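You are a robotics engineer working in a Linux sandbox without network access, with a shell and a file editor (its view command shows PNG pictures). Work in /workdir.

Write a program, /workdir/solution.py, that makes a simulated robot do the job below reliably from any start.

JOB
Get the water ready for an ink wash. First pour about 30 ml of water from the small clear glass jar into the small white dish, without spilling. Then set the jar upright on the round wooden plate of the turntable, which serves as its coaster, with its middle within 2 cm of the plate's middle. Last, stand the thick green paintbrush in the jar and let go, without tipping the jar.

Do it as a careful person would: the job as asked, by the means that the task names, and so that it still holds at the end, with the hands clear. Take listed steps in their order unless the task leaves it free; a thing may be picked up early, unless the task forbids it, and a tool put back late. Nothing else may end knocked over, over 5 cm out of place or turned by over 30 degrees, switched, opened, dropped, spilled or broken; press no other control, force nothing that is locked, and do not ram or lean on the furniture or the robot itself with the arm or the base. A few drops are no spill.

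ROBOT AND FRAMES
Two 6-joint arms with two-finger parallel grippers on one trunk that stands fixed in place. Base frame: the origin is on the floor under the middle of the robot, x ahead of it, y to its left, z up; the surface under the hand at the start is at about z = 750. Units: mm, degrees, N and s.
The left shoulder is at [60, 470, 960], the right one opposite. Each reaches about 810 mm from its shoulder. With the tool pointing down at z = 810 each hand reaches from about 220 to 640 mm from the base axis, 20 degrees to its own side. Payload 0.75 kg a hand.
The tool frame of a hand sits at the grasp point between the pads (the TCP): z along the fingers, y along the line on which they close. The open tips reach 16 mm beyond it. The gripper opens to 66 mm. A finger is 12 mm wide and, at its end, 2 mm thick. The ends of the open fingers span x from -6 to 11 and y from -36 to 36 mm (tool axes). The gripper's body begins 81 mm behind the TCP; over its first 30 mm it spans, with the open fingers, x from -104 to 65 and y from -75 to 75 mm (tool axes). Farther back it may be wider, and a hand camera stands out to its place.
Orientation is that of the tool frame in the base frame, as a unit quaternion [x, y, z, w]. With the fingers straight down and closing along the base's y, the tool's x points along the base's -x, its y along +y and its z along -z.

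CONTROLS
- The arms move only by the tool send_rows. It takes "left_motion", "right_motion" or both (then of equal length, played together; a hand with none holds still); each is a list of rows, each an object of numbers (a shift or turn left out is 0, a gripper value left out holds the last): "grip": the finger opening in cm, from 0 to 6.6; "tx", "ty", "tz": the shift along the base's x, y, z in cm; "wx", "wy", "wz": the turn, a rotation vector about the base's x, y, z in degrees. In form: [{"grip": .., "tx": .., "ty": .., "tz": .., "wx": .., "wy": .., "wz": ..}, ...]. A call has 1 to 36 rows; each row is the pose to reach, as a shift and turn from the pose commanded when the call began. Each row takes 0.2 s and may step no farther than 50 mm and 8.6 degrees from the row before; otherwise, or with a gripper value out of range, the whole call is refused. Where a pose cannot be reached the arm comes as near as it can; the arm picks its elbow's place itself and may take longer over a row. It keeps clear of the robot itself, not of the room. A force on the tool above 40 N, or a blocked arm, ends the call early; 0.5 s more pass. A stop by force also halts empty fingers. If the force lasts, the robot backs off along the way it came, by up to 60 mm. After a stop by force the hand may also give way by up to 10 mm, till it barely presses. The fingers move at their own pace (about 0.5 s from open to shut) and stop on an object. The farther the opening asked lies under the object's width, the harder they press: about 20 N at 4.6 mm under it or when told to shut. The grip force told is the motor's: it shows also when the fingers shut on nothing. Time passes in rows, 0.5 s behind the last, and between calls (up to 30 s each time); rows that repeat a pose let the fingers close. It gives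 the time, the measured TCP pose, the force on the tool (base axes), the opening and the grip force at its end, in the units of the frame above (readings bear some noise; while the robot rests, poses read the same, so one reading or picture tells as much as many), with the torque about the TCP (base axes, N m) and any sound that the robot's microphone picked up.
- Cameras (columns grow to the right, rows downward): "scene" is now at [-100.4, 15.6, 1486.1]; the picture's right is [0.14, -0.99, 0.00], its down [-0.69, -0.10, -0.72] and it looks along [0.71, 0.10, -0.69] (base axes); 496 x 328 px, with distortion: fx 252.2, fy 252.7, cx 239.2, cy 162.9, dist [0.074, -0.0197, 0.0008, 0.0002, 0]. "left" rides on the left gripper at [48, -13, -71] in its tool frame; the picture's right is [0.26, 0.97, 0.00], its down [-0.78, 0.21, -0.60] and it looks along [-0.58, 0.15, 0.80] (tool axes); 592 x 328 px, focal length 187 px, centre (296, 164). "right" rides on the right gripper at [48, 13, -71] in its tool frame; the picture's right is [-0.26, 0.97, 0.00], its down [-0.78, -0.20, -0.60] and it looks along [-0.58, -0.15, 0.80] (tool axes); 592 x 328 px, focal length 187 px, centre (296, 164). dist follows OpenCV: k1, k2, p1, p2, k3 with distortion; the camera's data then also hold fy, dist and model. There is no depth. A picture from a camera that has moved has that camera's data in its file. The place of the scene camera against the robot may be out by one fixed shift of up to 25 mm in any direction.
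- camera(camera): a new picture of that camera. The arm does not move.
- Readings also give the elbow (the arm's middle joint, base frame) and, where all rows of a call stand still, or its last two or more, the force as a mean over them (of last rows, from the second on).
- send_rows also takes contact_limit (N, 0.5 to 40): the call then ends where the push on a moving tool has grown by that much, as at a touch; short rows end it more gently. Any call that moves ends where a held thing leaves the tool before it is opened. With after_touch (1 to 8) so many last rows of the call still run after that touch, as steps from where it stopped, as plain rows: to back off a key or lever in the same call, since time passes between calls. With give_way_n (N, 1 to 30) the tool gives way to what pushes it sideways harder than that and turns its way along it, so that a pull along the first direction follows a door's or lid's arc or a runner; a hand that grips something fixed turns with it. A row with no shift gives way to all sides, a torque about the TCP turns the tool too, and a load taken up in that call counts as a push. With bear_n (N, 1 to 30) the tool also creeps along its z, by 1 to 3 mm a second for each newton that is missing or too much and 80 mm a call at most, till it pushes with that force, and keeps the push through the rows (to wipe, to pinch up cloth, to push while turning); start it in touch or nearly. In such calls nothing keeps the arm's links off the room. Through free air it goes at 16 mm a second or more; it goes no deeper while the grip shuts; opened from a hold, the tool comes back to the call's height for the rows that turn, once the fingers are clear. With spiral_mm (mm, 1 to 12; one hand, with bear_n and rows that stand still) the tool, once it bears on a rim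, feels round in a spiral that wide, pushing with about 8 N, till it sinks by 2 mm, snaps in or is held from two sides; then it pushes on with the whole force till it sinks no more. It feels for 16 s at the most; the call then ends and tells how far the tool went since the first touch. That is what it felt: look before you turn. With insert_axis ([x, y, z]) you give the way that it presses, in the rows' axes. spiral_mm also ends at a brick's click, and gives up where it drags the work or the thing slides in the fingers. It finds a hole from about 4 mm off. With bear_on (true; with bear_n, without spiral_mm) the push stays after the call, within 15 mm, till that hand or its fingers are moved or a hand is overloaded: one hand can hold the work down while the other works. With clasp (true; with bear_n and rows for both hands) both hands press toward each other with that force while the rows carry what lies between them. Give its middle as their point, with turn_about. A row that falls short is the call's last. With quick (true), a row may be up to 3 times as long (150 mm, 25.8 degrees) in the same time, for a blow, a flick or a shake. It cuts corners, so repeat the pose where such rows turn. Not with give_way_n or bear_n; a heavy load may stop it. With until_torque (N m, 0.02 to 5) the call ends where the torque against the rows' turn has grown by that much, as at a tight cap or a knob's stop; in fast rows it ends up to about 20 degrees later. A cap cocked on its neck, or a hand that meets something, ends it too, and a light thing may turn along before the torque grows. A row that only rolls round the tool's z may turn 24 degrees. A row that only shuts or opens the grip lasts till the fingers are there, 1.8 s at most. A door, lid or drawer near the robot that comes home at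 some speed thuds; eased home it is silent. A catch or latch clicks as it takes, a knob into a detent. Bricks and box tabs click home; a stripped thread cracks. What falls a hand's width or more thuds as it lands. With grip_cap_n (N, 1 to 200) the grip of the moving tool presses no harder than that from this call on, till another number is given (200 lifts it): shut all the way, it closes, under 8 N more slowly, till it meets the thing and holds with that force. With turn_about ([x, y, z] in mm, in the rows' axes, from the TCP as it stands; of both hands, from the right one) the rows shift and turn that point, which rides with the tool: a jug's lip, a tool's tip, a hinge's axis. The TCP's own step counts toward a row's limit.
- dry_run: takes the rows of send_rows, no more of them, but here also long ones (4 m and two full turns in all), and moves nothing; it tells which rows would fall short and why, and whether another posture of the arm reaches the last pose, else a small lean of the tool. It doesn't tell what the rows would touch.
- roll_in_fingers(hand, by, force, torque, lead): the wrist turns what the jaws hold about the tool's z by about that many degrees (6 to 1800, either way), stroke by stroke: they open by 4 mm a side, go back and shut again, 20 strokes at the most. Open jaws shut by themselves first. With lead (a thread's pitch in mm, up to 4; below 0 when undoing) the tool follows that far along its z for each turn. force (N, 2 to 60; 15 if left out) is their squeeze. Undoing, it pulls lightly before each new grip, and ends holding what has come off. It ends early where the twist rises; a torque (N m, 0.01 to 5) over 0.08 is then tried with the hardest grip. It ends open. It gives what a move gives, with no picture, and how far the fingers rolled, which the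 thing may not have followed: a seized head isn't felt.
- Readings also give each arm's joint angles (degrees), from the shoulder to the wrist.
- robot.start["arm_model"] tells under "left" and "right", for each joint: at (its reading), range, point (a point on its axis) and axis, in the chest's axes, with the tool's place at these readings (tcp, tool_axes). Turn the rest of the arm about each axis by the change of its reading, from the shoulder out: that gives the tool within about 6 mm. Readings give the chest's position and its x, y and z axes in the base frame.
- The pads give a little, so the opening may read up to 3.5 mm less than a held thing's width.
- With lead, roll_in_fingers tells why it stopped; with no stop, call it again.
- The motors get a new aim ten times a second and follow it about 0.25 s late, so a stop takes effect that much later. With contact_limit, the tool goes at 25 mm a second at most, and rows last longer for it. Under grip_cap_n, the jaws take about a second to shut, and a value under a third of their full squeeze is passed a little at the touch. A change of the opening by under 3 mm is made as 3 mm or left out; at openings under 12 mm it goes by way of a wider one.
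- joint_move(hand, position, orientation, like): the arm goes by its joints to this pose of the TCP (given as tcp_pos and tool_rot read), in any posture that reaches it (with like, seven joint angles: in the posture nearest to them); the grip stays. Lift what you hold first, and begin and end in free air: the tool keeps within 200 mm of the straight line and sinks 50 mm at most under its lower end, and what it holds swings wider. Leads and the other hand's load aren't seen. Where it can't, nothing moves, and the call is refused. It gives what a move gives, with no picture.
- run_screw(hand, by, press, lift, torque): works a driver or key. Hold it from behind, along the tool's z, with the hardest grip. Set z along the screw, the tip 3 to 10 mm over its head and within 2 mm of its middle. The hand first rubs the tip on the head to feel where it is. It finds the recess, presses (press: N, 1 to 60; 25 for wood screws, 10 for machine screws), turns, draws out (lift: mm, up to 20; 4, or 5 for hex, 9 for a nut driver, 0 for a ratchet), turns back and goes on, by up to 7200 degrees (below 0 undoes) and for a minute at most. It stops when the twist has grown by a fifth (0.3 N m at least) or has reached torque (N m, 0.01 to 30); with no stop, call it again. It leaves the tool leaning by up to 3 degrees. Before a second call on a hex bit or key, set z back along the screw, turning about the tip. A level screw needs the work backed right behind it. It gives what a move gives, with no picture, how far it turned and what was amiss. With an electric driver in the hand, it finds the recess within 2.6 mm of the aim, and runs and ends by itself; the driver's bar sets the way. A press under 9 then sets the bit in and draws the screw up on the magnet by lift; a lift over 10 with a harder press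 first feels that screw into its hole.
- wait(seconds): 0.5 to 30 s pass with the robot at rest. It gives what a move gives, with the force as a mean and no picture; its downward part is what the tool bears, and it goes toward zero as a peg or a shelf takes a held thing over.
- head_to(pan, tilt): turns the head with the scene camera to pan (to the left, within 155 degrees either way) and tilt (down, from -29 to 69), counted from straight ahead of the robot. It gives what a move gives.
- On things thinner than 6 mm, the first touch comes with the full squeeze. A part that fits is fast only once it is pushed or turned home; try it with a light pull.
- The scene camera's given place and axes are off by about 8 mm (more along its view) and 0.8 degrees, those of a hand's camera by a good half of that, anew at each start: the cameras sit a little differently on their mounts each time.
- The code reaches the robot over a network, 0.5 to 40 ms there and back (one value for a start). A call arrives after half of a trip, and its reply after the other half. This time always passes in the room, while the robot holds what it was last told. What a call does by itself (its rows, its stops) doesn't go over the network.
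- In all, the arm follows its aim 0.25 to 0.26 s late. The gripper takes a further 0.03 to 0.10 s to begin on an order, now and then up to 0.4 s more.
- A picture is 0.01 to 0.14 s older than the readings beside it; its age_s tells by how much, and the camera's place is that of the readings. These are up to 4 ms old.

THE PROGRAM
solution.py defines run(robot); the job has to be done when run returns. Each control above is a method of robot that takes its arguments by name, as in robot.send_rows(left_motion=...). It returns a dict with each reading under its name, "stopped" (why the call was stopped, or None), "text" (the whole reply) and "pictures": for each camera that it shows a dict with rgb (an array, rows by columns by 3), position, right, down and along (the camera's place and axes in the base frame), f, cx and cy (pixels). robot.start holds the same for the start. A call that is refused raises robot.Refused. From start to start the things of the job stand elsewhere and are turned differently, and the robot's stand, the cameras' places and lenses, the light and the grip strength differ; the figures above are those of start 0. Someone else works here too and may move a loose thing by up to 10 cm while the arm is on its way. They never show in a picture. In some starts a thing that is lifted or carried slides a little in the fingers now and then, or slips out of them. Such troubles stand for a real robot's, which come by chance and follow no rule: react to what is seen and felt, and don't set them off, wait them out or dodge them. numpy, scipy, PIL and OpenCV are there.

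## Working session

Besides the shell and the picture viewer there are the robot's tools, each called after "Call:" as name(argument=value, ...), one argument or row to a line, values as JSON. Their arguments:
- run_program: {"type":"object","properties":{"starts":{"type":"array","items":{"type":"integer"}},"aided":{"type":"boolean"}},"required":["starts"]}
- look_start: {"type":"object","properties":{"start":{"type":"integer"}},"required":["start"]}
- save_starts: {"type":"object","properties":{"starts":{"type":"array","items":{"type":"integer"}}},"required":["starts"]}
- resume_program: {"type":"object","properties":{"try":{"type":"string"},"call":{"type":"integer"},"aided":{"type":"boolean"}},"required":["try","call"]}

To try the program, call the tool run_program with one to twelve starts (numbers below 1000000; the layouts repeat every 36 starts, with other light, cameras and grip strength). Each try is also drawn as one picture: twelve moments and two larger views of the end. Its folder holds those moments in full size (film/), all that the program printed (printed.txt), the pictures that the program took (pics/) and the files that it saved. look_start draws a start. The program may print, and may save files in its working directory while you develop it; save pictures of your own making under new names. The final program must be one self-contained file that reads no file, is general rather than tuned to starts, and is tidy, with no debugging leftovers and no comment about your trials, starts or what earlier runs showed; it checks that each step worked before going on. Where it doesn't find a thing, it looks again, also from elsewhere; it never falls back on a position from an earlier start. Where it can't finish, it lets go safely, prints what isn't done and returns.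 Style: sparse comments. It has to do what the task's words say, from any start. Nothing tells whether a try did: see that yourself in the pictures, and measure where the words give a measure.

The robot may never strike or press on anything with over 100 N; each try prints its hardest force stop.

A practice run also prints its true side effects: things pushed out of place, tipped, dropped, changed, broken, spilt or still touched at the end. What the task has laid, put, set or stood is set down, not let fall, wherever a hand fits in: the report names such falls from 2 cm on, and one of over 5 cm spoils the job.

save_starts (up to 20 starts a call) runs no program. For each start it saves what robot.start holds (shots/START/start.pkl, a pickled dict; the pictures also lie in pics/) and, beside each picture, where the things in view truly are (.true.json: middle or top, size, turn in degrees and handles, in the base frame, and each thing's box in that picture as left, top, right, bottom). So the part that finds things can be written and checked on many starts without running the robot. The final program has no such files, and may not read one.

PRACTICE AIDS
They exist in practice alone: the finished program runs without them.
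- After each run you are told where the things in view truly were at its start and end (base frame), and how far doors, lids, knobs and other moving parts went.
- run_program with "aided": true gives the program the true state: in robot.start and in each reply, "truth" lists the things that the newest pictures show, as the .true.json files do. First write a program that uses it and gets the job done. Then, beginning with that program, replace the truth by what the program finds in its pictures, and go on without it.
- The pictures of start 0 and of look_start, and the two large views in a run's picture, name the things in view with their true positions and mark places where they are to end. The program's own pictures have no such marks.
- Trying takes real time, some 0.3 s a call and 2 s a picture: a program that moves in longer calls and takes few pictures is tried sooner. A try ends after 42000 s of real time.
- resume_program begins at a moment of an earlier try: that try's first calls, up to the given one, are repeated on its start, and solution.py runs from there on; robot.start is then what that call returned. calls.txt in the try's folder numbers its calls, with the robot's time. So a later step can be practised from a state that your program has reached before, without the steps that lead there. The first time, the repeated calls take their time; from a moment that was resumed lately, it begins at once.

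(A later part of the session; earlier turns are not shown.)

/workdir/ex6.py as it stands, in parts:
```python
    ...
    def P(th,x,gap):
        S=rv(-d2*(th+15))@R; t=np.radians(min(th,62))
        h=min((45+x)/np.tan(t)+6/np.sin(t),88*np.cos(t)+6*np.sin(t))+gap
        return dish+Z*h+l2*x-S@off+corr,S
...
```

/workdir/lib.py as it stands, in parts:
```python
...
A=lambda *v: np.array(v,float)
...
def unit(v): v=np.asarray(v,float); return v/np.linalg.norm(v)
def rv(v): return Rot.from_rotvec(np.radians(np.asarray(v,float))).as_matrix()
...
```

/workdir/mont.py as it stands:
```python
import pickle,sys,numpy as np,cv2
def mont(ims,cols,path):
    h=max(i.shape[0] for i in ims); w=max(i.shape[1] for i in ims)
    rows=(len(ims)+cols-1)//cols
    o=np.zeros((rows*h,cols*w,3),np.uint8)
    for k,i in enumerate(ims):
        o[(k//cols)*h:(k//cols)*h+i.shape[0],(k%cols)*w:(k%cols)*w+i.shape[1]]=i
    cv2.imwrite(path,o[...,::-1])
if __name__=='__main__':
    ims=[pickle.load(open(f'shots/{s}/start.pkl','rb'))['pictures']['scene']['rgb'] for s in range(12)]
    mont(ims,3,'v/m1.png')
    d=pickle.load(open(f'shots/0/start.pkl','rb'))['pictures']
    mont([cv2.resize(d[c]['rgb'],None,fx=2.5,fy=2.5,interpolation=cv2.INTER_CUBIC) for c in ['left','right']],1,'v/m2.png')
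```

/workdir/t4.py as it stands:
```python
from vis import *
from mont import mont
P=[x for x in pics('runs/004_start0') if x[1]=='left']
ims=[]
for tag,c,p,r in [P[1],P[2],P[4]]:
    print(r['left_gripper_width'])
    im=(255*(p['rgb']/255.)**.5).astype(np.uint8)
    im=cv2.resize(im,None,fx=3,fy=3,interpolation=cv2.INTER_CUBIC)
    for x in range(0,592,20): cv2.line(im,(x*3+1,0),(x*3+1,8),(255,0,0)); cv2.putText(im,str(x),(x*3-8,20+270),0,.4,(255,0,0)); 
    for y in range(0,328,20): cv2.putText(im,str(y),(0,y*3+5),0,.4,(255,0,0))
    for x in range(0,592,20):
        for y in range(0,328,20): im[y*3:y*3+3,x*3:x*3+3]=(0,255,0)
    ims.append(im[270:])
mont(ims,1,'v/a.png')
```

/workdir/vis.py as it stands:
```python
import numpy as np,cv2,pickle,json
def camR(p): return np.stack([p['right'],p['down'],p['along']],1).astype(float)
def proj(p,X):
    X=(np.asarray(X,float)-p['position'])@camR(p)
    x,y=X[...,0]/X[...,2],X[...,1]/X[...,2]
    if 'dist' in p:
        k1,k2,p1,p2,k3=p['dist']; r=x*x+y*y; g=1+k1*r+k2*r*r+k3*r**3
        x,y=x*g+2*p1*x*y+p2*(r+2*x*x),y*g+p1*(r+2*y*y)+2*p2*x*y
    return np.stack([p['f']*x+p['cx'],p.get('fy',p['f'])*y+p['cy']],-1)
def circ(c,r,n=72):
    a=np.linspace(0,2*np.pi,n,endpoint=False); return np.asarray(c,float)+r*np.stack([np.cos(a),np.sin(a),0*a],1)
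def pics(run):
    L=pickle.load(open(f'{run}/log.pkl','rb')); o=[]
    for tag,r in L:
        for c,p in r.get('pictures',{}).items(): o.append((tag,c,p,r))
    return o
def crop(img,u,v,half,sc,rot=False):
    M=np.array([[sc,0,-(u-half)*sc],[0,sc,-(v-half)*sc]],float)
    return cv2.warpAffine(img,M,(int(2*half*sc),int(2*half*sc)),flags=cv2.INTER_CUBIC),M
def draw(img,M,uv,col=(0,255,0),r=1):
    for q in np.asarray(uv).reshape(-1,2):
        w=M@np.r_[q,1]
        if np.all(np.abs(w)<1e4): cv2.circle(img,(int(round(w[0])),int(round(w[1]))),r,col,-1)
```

View /workdir/v/a.png

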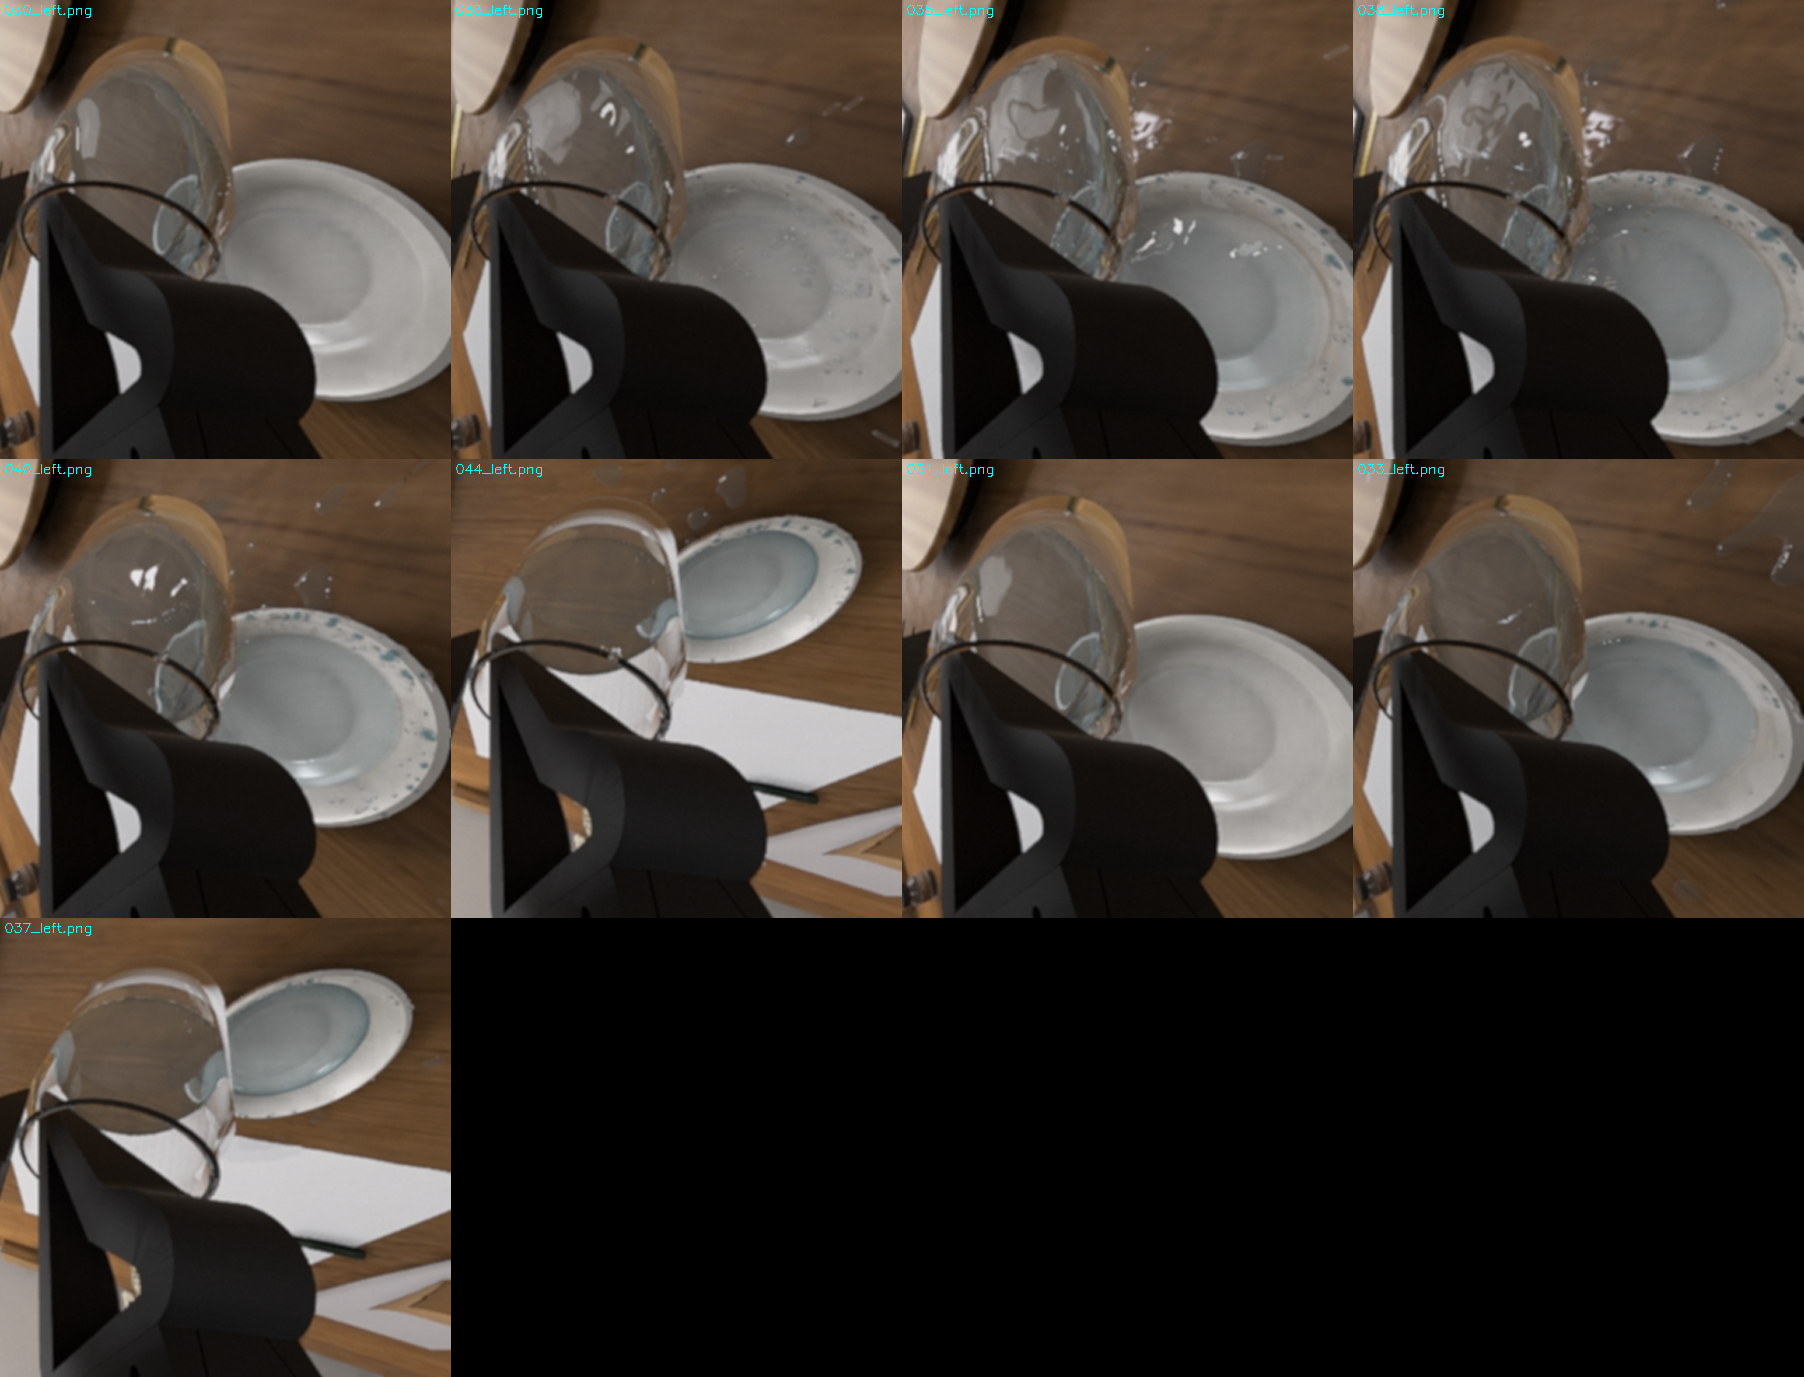

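```bash
cd /workdir; python3 - <<'E'
s=open('vis.py').read()
s=s.replace("""    for tag,r in L:
        for c,p in r.get('pictures',{}).items(): o.append((tag,c,p,r))""","""    st={}
    for tag,r in L:
        st={**st,**r}
        for c,p in r.get('pictures',{}).items(): o.append((tag,c,p,st))""")
open('vis.py','w').write(s)
E
python3 t4.py
```

```text
66.0
29.9
7.4
```

View /workdir/v/a.png

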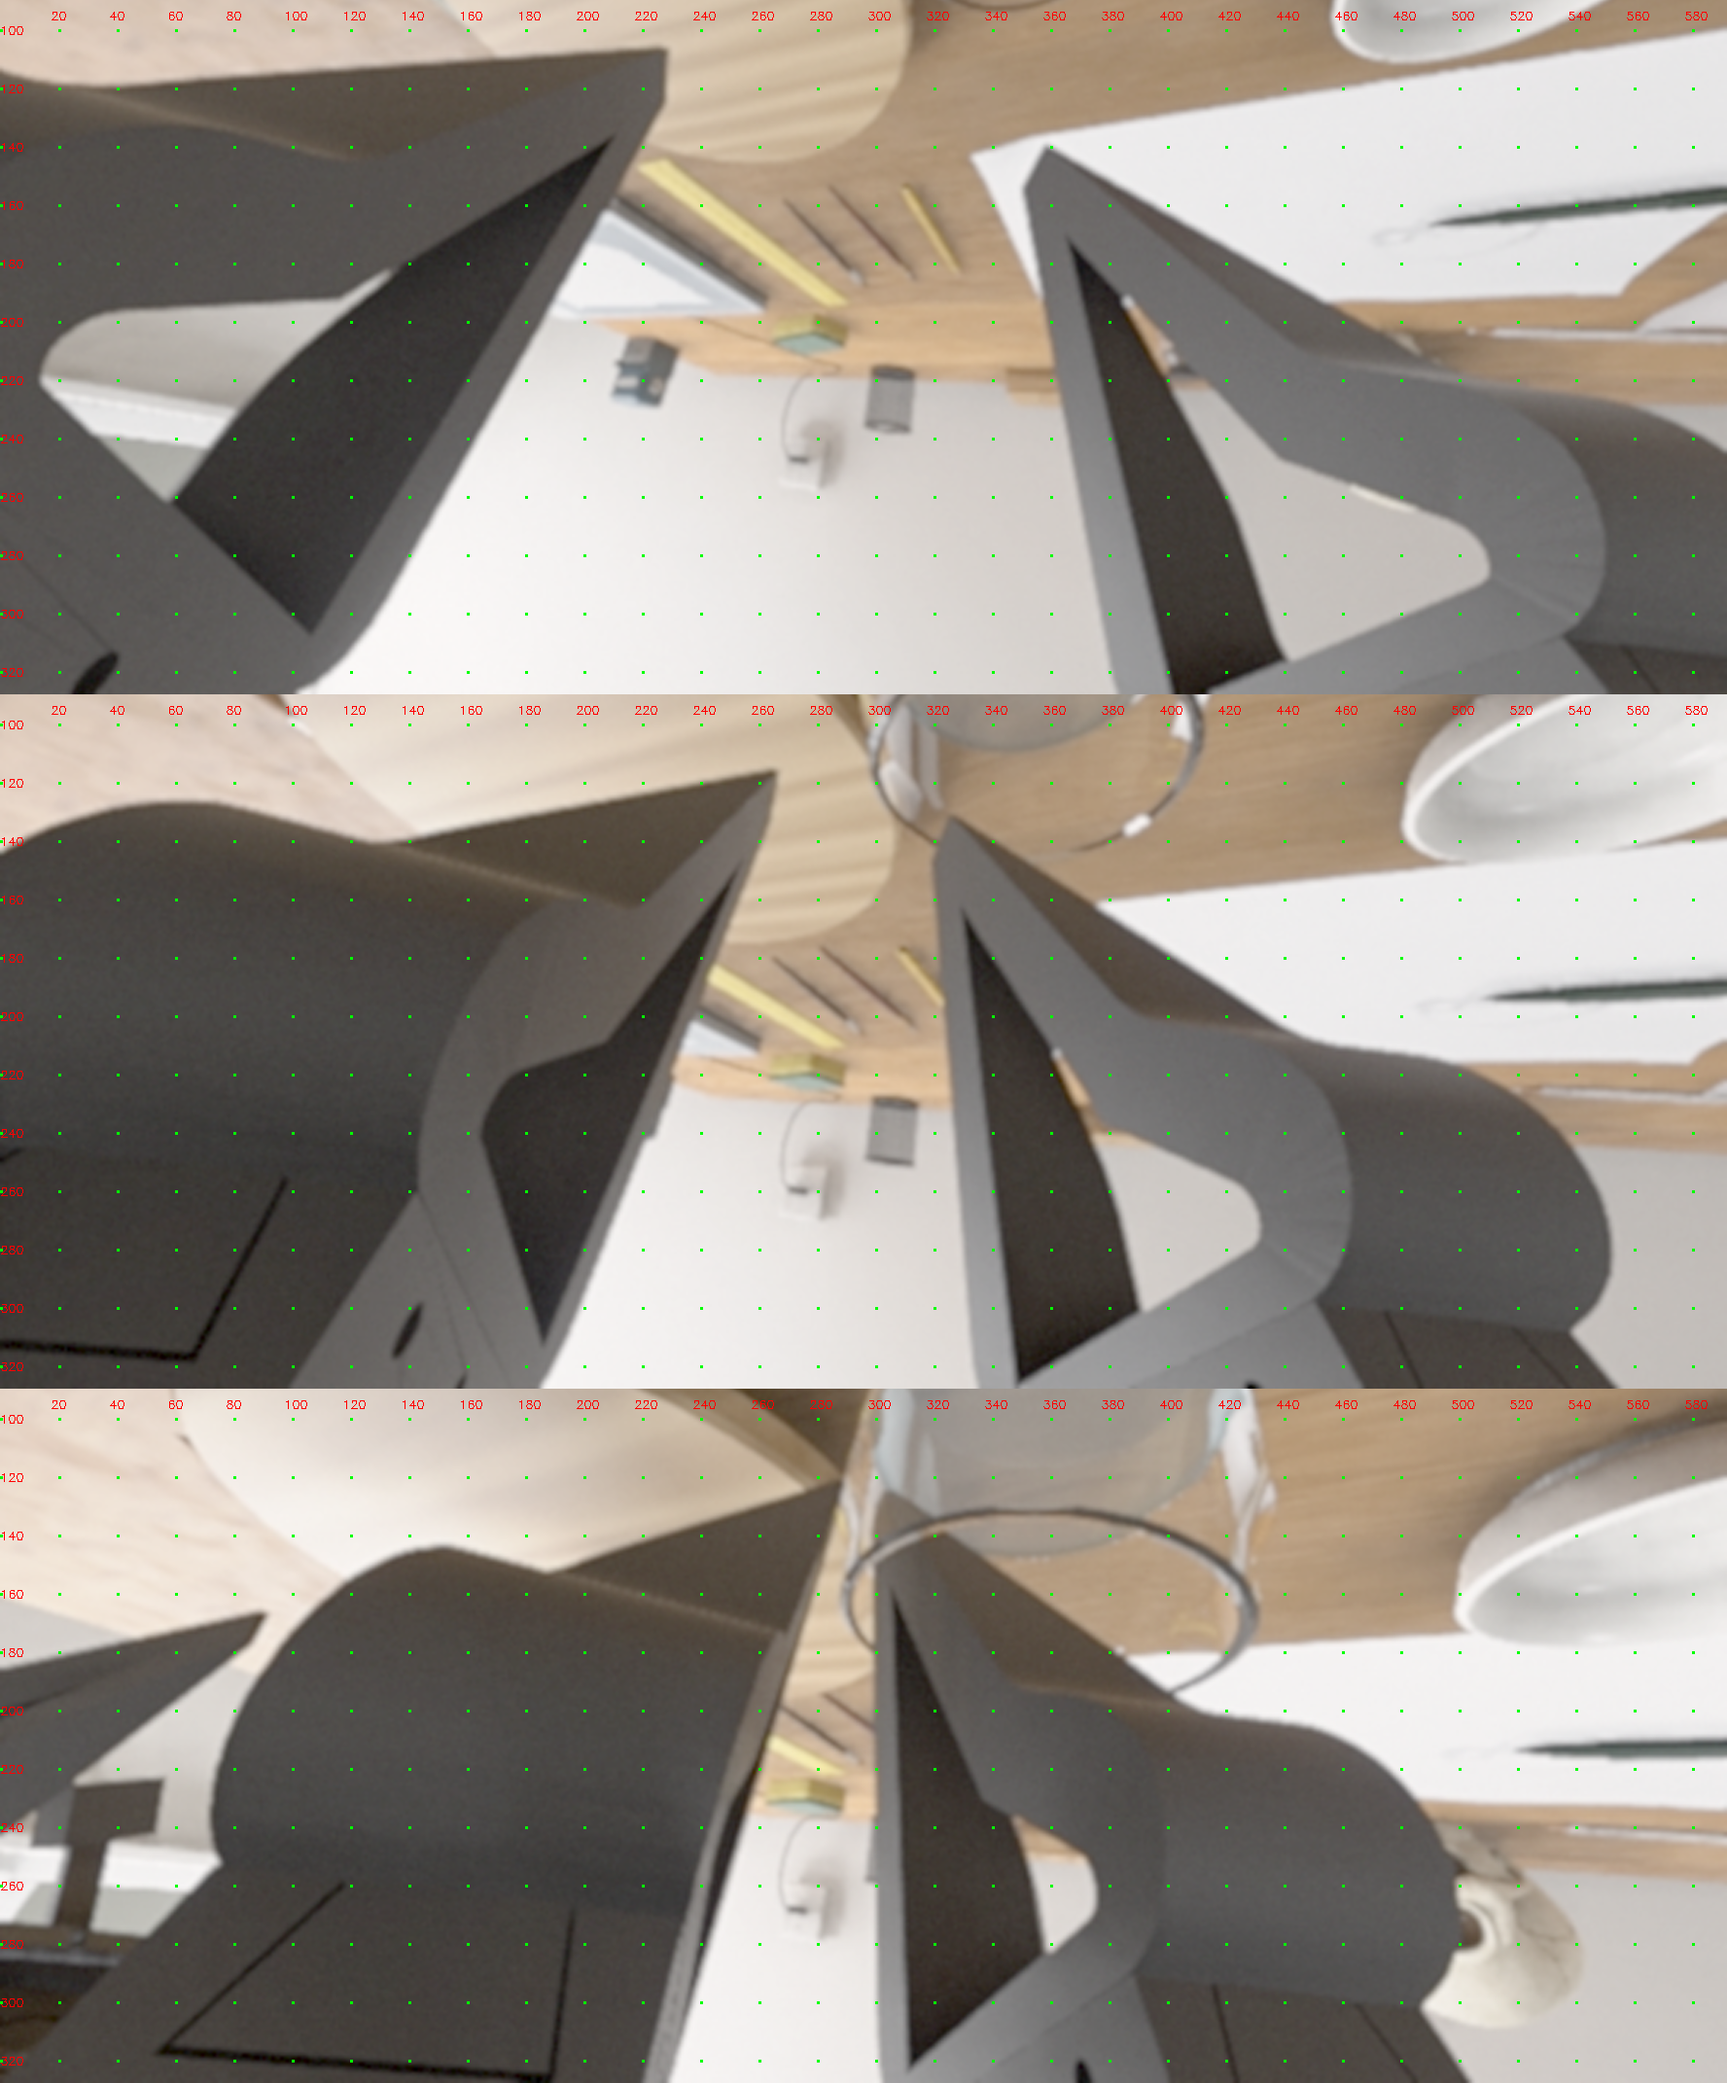

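```bash
cd /workdir; cat > t5.py <<'E'
from vis import *
from lib import *
from scipy.optimize import least_squares
np.set_printoptions(precision=2)
al=unit([-.5765,.1535,.8025]); ri=unit([.2565,.9665,0]); ri=unit(ri-al*(ri@al)); C0=np.stack([ri,np.cross(al,ri),al],1); print(C0.T)
def pr(X,c,r):
    Y=(X-c)@(rv(r)@C0); return 187.3*Y[...,:2]/Y[...,2:]+[295.5,163.5]
obs=[(-1,66,(228,105.7),(227,124.5),(40,119),(130,300)),(-1,29.9,(265.6,115.5),(262.5,131.5),(135,140),(187,325)),
(1,66,(358,139.3),(350.3,153.8),(485,210),(381,322)),(1,29.9,(325,130.5),(319.6,146.6),(445,206),(334,322))]
def res(x):
    c=A(48,x[0],-71); r=x[1:4]; P=x[4:].reshape(4,3); o=[]
    for s,w,a,b,e,f in obs:
        Q=pr((P+[0,w/2,0])*[1,s,1],c,r)
        o+=list(Q[0]-a)+list(Q[1]-b)
        for i,j,p in((0,2,e),(1,3,f)):
            t=unit(Q[j]-Q[i]); d=np.array(p)-Q[i]; o.append(t[0]*d[1]-t[1]*d[0])
    o+=[P[2,2]+20,P[3,2]+40]+list(r/1.)
    return o
x=np.r_[-13,0,0,0,6,0,16,-6,0,16,20,10,-20,-6,0,-40]
s=least_squares(res,x); print(s.x[:4],s.x[4:].reshape(4,3),np.array(res(s.x)))
E
python3 t5.py
```

```text
[[ 0.26  0.97 -0.  ]
 [-0.78  0.21 -0.6 ]
 [-0.58  0.15  0.8 ]]
[-11.17  -0.1    0.    -0.31] [[  9.65   0.64  16.42]
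 [  0.11   0.74  16.34]
 [ 16.67  17.15 -20.  ]
 [-22.23   6.62 -40.  ]] [ 0.06  0.38 -0.23 -0.34  0.03 -0.42  0.21  0.09 -0.04  1.11  0.    0.23 -0.25 -0.55 -0.09 -0.42 -0.03 -0.3   0.76  0.19  0.12 -0.44  0.07  0.04 -0.   -0.   -0.1   0.   -0.31]
```

```bash
cd /workdir; cat > see.py <<'E'
import numpy as np, cv2
from scipy.optimize import least_squares
from scipy.spatial.transform import Rotation as Rot
from lib import A,Z,unit,rv,vr,frame
SIDE={'left':1,'right':-1}
def mount0(h):
    s=SIDE[h]; al=unit([-.5765,.1535*s,.8025]); ri=unit([.2565*s,.9665,0]); ri=unit(ri-al*(ri@al))
    return A(48,-13*s,-71),np.stack([ri,np.cross(al,ri),al],1)
def sample(img,uv):
    sh=uv.shape[:-1]; m=uv.reshape(-1,2).astype(np.float32); n=len(m); pad=-n%1024
    m=np.r_[m,np.zeros((pad,2),np.float32)].reshape(-1,1024,2)
    o=cv2.remap(img,m,None,cv2.INTER_LINEAR,borderMode=cv2.BORDER_REPLICATE)
    return o.reshape(-1,*img.shape[2:])[:n].reshape(*sh,*img.shape[2:])
class View:
    def __init__(s,pic,t=None,R=None):
        s.pic=pic; s.rgb=pic['rgb'].astype(np.float32)
        s.t=np.array(pic['position'],float) if t is None else t
        s.R=np.stack([pic['right'],pic['down'],pic['along']],1).astype(float) if R is None else R
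        s.f=A(pic['f'],pic.get('fy',pic['f'])); s.c=A(pic['cx'],pic['cy'])-.5; s.dist=pic.get('dist')
        s.lum=s.rgb.mean(2)
    def px(s,P):
        X=(P-s.t)@s.R; u=X[...,:2]/np.maximum(X[...,2:],1)
        if s.dist is not None:
            k1,k2,p1,p2,k3=s.dist; r=np.minimum((u*u).sum(-1,keepdims=True),3); u=u*(1+k1*r+k2*r*r+k3*r**3)
        return u*s.f+s.c
    def inside(s,uv,m=2):
        h,w=s.lum.shape; return (uv[...,0]>m)&(uv[...,0]<w-1-m)&(uv[...,1]>m)&(uv[...,1]<h-1-m)
FING=A([9.65,.64,16.42],[.11,.74,16.34],[16.67,17.15,-20],[-22.23,6.62,-40])
def finger_edges(w,F=None):
    F=FING if F is None else F
    P=[];T=[];I=[]
    for s in (1,-1):
        Q=(F+[0,w/2,0])*[1,s,1]
        for i,j,fs in((0,1,np.linspace(.25,.75,5)),(0,2,np.linspace(.08,.6,14)),(1,3,np.linspace(.06,.6,14))):
            for f in fs: P.append(Q[i]+f*(Q[j]-Q[i])); T.append(unit(Q[j]-Q[i])); I.append(Q.mean(0))
    return np.array(P),np.array(T),np.array(I)
def peak(S,off):
    k=np.clip(S.argmax(1),1,len(off)-2); i=np.arange(len(S))
    a,b,c=S[i,k-1],S[i,k],S[i,k+1]; d=np.clip(.5*(a-c)/np.minimum(a-2*b+c,-1e-6),-1,1)
    return off[k]+d*(off[1]-off[0]),b
def calibrate(pic,h,w,F=None):
    t0,R0=mount0(h); v=View(pic,t0,R0); P,T,I=finger_edges(w,F)
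    u=v.px(P); n=v.px(P+T)-u; n=n[:,::-1]*[1,-1]; n/=np.linalg.norm(n,axis=1)[:,None]
    n*=np.sign(((u-v.px(I))*n).sum(1))[:,None]
    L=np.log(v.lum+25)
    g=np.mgrid[-12:13,-12:13,-9:10:3].reshape(3,-1).T
    U=v.px(P-g[:,None]); S=np.clip(sample(L,U+2*n)-sample(L,U-2*n),-.5,.5).mean(1)
    x=np.r_[g[S.argmax()],0,0,0].astype(float)
    def at(x): v.t=t0+x[:3]; v.R=rv(x[3:])@R0; return v.px(P)
    for reach in (4,2.5):
        off=np.arange(-reach,reach+.1,.5); U=at(x)[:,None]+off[:,None]*n[:,None]
        d,s=peak(sample(v.lum,U+n[:,None])-sample(v.lum,U-n[:,None]),off)
        tgt=at(x)+d[:,None]*n; ok=s>8
        r=least_squares(lambda y:np.r_[((at(y)-tgt)*n).sum(1)[ok],y[3:]/.45*.5],x,loss='soft_l1',f_scale=.4); x=r.x
    return x,S.max(),r.fun[:-3],(tgt,n,ok)
E
cat > t6.py <<'E'
from see import *
import pickle
np.set_printoptions(precision=2)
X={'left':[],'right':[]};O=[]
for s in range(36):
    d=pickle.load(open(f'shots/{s}/start.pkl','rb'))
    for h in X:
        x,sc,r,o=calibrate(d['pictures'][h],h,66); X[h].append(x); O.append((h,x,o))
        if s<12: print(s,h,x,round(sc,2),len(r),round(np.median(np.abs(r)),2))
for h in X: print(np.mean(X[h],0),np.std(X[h],0))
E
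python3 t6.py
```

```text
0 left [ 0.36  1.14 -1.15 -0.17 -0.17 -0.64] 0.48 65 0.19
0 right [1.5  2.67 0.35 0.32 0.31 0.51] 0.5 66 0.26
1 left [ 1.67 -0.71 -3.86 -0.04  0.09 -0.05] 0.47 64 0.25
1 right [ 1.86  2.87  0.29 -0.01  0.14  0.78] 0.44 65 0.27
2 left [-3.83 -0.73 -2.43 -0.22  0.04 -0.14] 0.49 66 0.22
2 right [-6.48 -3.36  5.85  0.27  0.12  0.21] 0.5 66 0.19
3 left [ 0.08  6.38 -5.1  -0.38  0.3  -0.32] 0.5 66 0.17
3 right [ 1.38  0.09 -0.68  0.34  0.61  0.02] 0.49 66 0.24
4 left [-0.98  0.94 -4.33 -0.11  0.08 -0.28] 0.42 62 0.25
4 right [1.51 0.63 3.02 0.06 0.23 0.52] 0.49 66 0.22
5 left [-0.94  1.19 -3.98  0.08 -0.04 -0.96] 0.46 66 0.19
5 right [-4.12  3.06  6.19 -0.37  0.57  1.24] 0.32 53 0.36
6 left [ 1.31  0.62  0.02 -0.12  0.63 -0.61] 0.48 66 0.2
6 right [ 6.38  3.16 -3.69  0.08  0.41  0.48] 0.49 66 0.23
7 left [  8.87  -1.59 -10.96  -0.46   0.43  -0.29] 0.48 66 0.17
7 right [ 1.19 -0.34 -0.79  0.13  0.65  0.36] 0.5 66 0.18
8 left [ 4.38 -0.71 -5.38 -0.11  0.24 -0.17] 0.49 66 0.2
8 right [-0.74 -4.63  7.2  -0.19  0.7  -1.05] 0.44 60 0.12
9 left [ 4.99  0.22 -0.3  -0.1   0.16  0.34] 0.46 64 0.18
9 right [4.31 4.32 0.43 0.21 0.27 0.41] 0.49 66 0.21
10 left [-6.74 -4.22  1.84 -0.65  0.81 -0.53] 0.48 66 0.18
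10 right [-7.68  5.07 -1.09  0.26  0.59  0.62] 0.5 66 0.21
11 left [ 5.61 -2.11 -4.27 -0.07  0.14 -0.53] 0.47 65 0.23
11 right [-4.86 -3.1   4.71  0.09  0.63  0.07] 0.48 66 0.24
[ 1.81  0.34 -2.47 -0.24  0.19 -0.37] [4.24 2.58 4.24 0.23 0.2  0.31]
[-0.17  0.63  0.14  0.23  0.31  0.32] [4.3  3.73 5.04 0.24 0.23 0.45]
```

```bash
cd /workdir; cat > t7.py <<'E'
from see import *
import see,pickle
np.set_printoptions(precision=2)
D=[(pickle.load(open(f'shots/{s}/start.pkl','rb'))['pictures'][h],h,66) for s in range(36) for h in SIDE]
F=FING.copy()
for it in range(6):
    O=[calibrate(p,h,w,F) for p,h,w in D]
    X=np.array([o[0] for o in O]); 
    Xm=X.copy(); Xm[1::2]*=[1,-1,1,-1,1,-1]; m=Xm.mean(0); print(m,np.mean([np.median(np.abs(o[2])) for o in O]))
    mm=[m,m*[1,-1,1,-1,1,-1]]
    def res(f):
        P,_,_=finger_edges(66,f.reshape(4,3)); r=[]
        for k,((p,h,w),(x,_,_,(tgt,n,ok))) in enumerate(zip(D,O)):
            t0,R0=mount0(h); x=x-mm[k%2]; Y=(P-t0-x[:3])@(rv(x[3:])@R0)
            r.append((((Y[:,:2]/Y[:,2:])*187.3+[295.5,163.5]-tgt)*n).sum(1)[ok])
        return np.r_[np.concatenate(r),(f-FING.ravel())*.5,(f[8]+20)*50,(f[11]+40)*50,(f[2]-16)*30,(f[5]-16)*30,(f[1]-.6)*30,(f[4]-.6)*30]
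    F=least_squares(res,F.ravel(),loss='soft_l1',f_scale=.4).x.reshape(4,3); print(F.round(2).tolist())
E
python3 t7.py
```

```text
[ 0.82 -0.15 -1.16 -0.24  0.25 -0.35] 0.215528057073524
[[7.37, 1.85, 19.59], [-4.15, 2.17, 20.25], [12.85, 27.3, -20.0], [-27.02, 8.77, -40.0]]
[-0.05 -0.72 -0.07 -0.36  0.06 -0.19] 0.12890581822252312
[[6.99, 2.12, 20.37], [-4.13, 2.13, 20.53], [12.92, 26.92, -20.0], [-26.56, 8.49, -40.0]]
[-0.08 -0.38  0.12 -0.22  0.02 -0.11] 0.11190717887611602
[[6.83, 2.26, 20.71], [-4.22, 2.2, 20.6], [13.02, 26.6, -20.0], [-26.69, 8.57, -40.0]]
[-0.06 -0.39  0.06 -0.2   0.02 -0.12] 0.10730185192986813
[[6.75, 2.31, 20.88], [-4.24, 2.2, 20.61], [13.03, 26.54, -20.0], [-26.71, 8.59, -40.0]]
[-0.05 -0.43 -0.02 -0.19  0.02 -0.13] 0.10787876921643105
[[6.78, 2.26, 20.84], [-4.14, 2.11, 20.44], [12.99, 26.68, -20.0], [-26.58, 8.5, -40.0]]
[-0.06 -0.36  0.07 -0.18  0.01 -0.11] 0.10973683197614048
[[6.81, 2.23, 20.77], [-4.13, 2.1, 20.41], [12.98, 26.73, -20.0], [-26.58, 8.5, -40.0]]
```

```bash
cd /workdir && ls && cat lib.py && cat see.py
```

```text
crop.py
ex1.py
ex2.py
ex3.py
ex4.py
ex5.py
ex6.py
lib.py
model0.py
mont.py
pics
runs
see.py
shots
show.py
solution.py
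start0
summ.py
t1.py
t2.py
t3.py
t4.py
t5.py
t6.py
t7.py
v
var.py
vis.py
import numpy as np, pickle
from scipy.spatial.transform import Rotation as Rot
np.set_printoptions(precision=1,suppress=True,linewidth=200)
A=lambda *v: np.array(v,float)
Z=A(0,0,1)
def unit(v): v=np.asarray(v,float); return v/np.linalg.norm(v)
def rv(v): return Rot.from_rotvec(np.radians(np.asarray(v,float))).as_matrix()
def vr(R): return np.degrees(Rot.from_matrix(R).as_rotvec())
def frame(z,x):
    z=unit(z); x=np.asarray(x,float); x=unit(x-z*(x@z)); return np.stack([x,np.cross(z,x),z],1)
DB=A(.15,1.25,.6,.25,.25,.25)
class Arm:
    def __init__(s,start,h):
        if 'arm_model' not in start: start=MODEL0
        m=start['arm_model'][h]; s.idx=[0,1,3,4,5,6]
        s.at=np.array(m['at'])[s.idx]; s.rng=np.array(m['range'])[s.idx]
        c=np.array(start['chest position'])
        s.pt=np.array(m['point'])[s.idx]+c; s.ax=np.array([unit(a) for a in np.array(m['axis'])[s.idx]])
        s.tcp=np.array(m['tcp'])+c; s.R=Rot.from_matrix(np.array(m['tool_axes']).T).as_matrix()
        s.play=np.zeros(6)
    def fk(s,q,full=False):
        R=np.eye(3); t=np.zeros(3); P=[];X=[]
        rs=Rot.from_rotvec(np.radians(s.ax*(q-s.at)[:,None])).as_matrix()
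        for p,a,r in zip(s.pt,s.ax,rs):
            P.append(R@p+t); X.append(R@a)
            t=t+R@(p-r@p); R=R@r
        if full: return R@s.tcp+t,R@s.R,np.array(P),np.array(X)
        return R@s.tcp+t,R@s.R
    def ik(s,p,R,q,n=60):
        q=np.array(q,float)
        for _ in range(n):
            a,B,P,X=s.fk(q,True)
            e=np.r_[p-a,200*Rot.from_matrix(R@B.T).as_rotvec()]
            if np.linalg.norm(e)<.05: break
            J=np.r_[np.cross(X,a-P).T,200*X.T]
            d=np.degrees(J.T@np.linalg.solve(J@J.T+25*np.eye(6),e))
            d*=min(1,15/np.abs(d).max())
            q=np.clip(q+d,s.rng[:,0],s.rng[:,1])
        return q,np.linalg.norm(e)
class Bot:
    def __init__(s,r):
        s.r=r; s.last=dict(r.start); s.log=[]; s.arm={h:Arm(r.start,h) for h in ('left','right')}
    def q(s,h): return np.array(s.last[h+'_joint angles'])[s.arm[h].idx]
    def pose(s,h):
        return np.array(s.last[h+'_tcp_pos']),Rot.from_quat(s.last[h+'_tool_rot']).as_matrix()
    def take(s,o,tag=''):
        s.last={**s.last,**o}; s.log.append((tag,o)); return o
    def path(s,h,poses,grip=None,tag='',**k):
        arm=s.arm[h]; p0,R0=s.pose(h)
        q0,_=arm.ik(p0,R0,s.q(h)); q=q0; play=arm.play.copy(); stuck=q0.copy()
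        pc,Rc=arm.fk(q0+play*DB); rows=[]; prev=np.zeros(6)
        for p,R in poses:
            q,e=arm.ik(p,R,q)
            if e>2: print('IK err',e)
            go=np.abs(q-stuck)>.08
            play=np.where(go,np.sign(q-stuck),play); stuck=np.where(go,q,stuck)
            a,B=arm.fk(q+play*DB)
            row=np.r_[a-pc,vr(B@Rc.T)]
            n=int(max(1,np.ceil(np.linalg.norm((row-prev)[:3])/48),np.ceil(np.linalg.norm(vr(rv(row[3:])@rv(prev[3:]).T))/8.3)))
            for i in range(1,n+1): rows.append(prev+(row-prev)*i/n)
            prev=row
        rows=[dict(zip(['tx','ty','tz','wx','wy','wz'],map(float,np.r_[r[:3]/10,r[3:]]))) for r in rows]
        if grip is not None:
            for r in rows: r['grip']=grip/10
        o=s.r.send_rows(**{h+'_motion':rows},**k); s.take(o,tag)
        arm.play=play
        if o['stopped']:
            for x in s.arm.values(): x.play=np.zeros(6)
        a,B=s.pose(h)
        print(tag,h[0],'t',o['time'],a,'err',a-p,vr(B@R.T),'F',o[h+'_contact_force'],'w',o[h+'_gripper_width'],o[h+'_grasp_force'],s.q(h),o['stopped'] or '',extra(o) or '')
        return o
    def move(s,h,p=None,R=None,grip=None,v=30,w=6,hold=0,about=None,**k):
        p0,R0=s.pose(h)
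        p=p0 if p is None else np.asarray(p,float); R=R0 if R is None else R
        c=np.zeros(3) if about is None else about
        a0=p0+R0@c; d=p+R@c-a0; t=vr(R@R0.T)
        n=int(max(1,np.ceil(np.linalg.norm(p-p0)/v),np.ceil(np.linalg.norm(t)/w)))
        P=[]
        for i in list(range(1,n+1))+[n]*hold:
            S=rv(t*i/n)@R0; P.append((a0+d*i/n-S@c,S))
        for i in range(0,len(P),28): o=s.path(h,P[i:i+28],grip,**k)
        return o
    def cam(s,c,tag=''):
        o=s.r.camera(camera=c); s.take(o,tag); return o['pictures'][c]
    def wait(s,t):
        o=s.take(s.r.wait(seconds=t),'wait')
        if extra(o): print(extra(o))
    def save(s,n='log.pkl'):
        pickle.dump([('start',s.r.start)]+s.log,open(n,'wb'))
def extra(o): return [x for x in o['text'].split('\n') if not x.startswith(('left','right','chest','head','time','stops so'))]
def truth(o):
    t=o['truth']
    if isinstance(t,dict): t=t.get('things',t)
    return {x['name']:x for x in t}
def goto(b,h,p,R=None,tol=2,n=3,**k):
    for i in range(n):
        b.move(h,p,R,**k)
        q,S=b.pose(h)
        if np.linalg.norm(q-p)<tol and (R is None or np.linalg.norm(vr(R@S.T))<.4): break
import numpy as np, cv2
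from scipy.optimize import least_squares
from scipy.spatial.transform import Rotation as Rot
from lib import A,Z,unit,rv,vr,frame
SIDE={'left':1,'right':-1}
def mount0(h):
    s=SIDE[h]; al=unit([-.5765,.1535*s,.8025]); ri=unit([.2565*s,.9665,0]); ri=unit(ri-al*(ri@al))
    return A(48,-13*s,-71),np.stack([ri,np.cross(al,ri),al],1)
def sample(img,uv):
    sh=uv.shape[:-1]; m=uv.reshape(-1,2).astype(np.float32); n=len(m); pad=-n%1024
    m=np.r_[m,np.zeros((pad,2),np.float32)].reshape(-1,1024,2)
    o=cv2.remap(img,m,None,cv2.INTER_LINEAR,borderMode=cv2.BORDER_REPLICATE)
    return o.reshape(-1,*img.shape[2:])[:n].reshape(*sh,*img.shape[2:])
class View:
    def __init__(s,pic,t=None,R=None):
        s.pic=pic; s.rgb=pic['rgb'].astype(np.float32)
        s.t=np.array(pic['position'],float) if t is None else t
        s.R=np.stack([pic['right'],pic['down'],pic['along']],1).astype(float) if R is None else R
        s.f=A(pic['f'],pic.get('fy',pic['f'])); s.c=A(pic['cx'],pic['cy'])-.5; s.dist=pic.get('dist')
        s.lum=s.rgb.mean(2)
    def px(s,P):
        X=(P-s.t)@s.R; u=X[...,:2]/np.maximum(X[...,2:],1)
        if s.dist is not None:
            k1,k2,p1,p2,k3=s.dist; r=np.minimum((u*u).sum(-1,keepdims=True),3); u=u*(1+k1*r+k2*r*r+k3*r**3)
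        return u*s.f+s.c
    def inside(s,uv,m=2):
        h,w=s.lum.shape; return (uv[...,0]>m)&(uv[...,0]<w-1-m)&(uv[...,1]>m)&(uv[...,1]<h-1-m)
FING=A([9.65,.64,16.42],[.11,.74,16.34],[16.67,17.15,-20],[-22.23,6.62,-40])
def finger_edges(w,F=None):
    F=FING if F is None else F
    P=[];T=[];I=[]
    for s in (1,-1):
        Q=(F+[0,w/2,0])*[1,s,1]
        for i,j,fs in((0,1,np.linspace(.25,.75,5)),(0,2,np.linspace(.08,.6,14)),(1,3,np.linspace(.06,.6,14))):
            for f in fs: P.append(Q[i]+f*(Q[j]-Q[i])); T.append(unit(Q[j]-Q[i])); I.append(Q.mean(0))
    return np.array(P),np.array(T),np.array(I)
def peak(S,off):
    k=np.clip(S.argmax(1),1,len(off)-2); i=np.arange(len(S))
    a,b,c=S[i,k-1],S[i,k],S[i,k+1]; d=np.clip(.5*(a-c)/np.minimum(a-2*b+c,-1e-6),-1,1)
    return off[k]+d*(off[1]-off[0]),b
def calibrate(pic,h,w,F=None):
    t0,R0=mount0(h); v=View(pic,t0,R0); P,T,I=finger_edges(w,F)
    u=v.px(P); n=v.px(P+T)-u; n=n[:,::-1]*[1,-1]; n/=np.linalg.norm(n,axis=1)[:,None]
    n*=np.sign(((u-v.px(I))*n).sum(1))[:,None]
    L=np.log(v.lum+25)
    g=np.mgrid[-12:13,-12:13,-9:10:3].reshape(3,-1).T
    U=v.px(P-g[:,None]); S=np.clip(sample(L,U+2*n)-sample(L,U-2*n),-.5,.5).mean(1)
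    x=np.r_[g[S.argmax()],0,0,0].astype(float)
    def at(x): v.t=t0+x[:3]; v.R=rv(x[3:])@R0; return v.px(P)
    for reach in (4,2.5):
        off=np.arange(-reach,reach+.1,.5); U=at(x)[:,None]+off[:,None]*n[:,None]
        d,s=peak(sample(v.lum,U+n[:,None])-sample(v.lum,U-n[:,None]),off)
        tgt=at(x)+d[:,None]*n; ok=s>8
        r=least_squares(lambda y:np.r_[((at(y)-tgt)*n).sum(1)[ok],y[3:]/.45*.5],x,loss='soft_l1',f_scale=.4); x=r.x
    return x,S.max(),r.fun[:-3],(tgt,n,ok)
```

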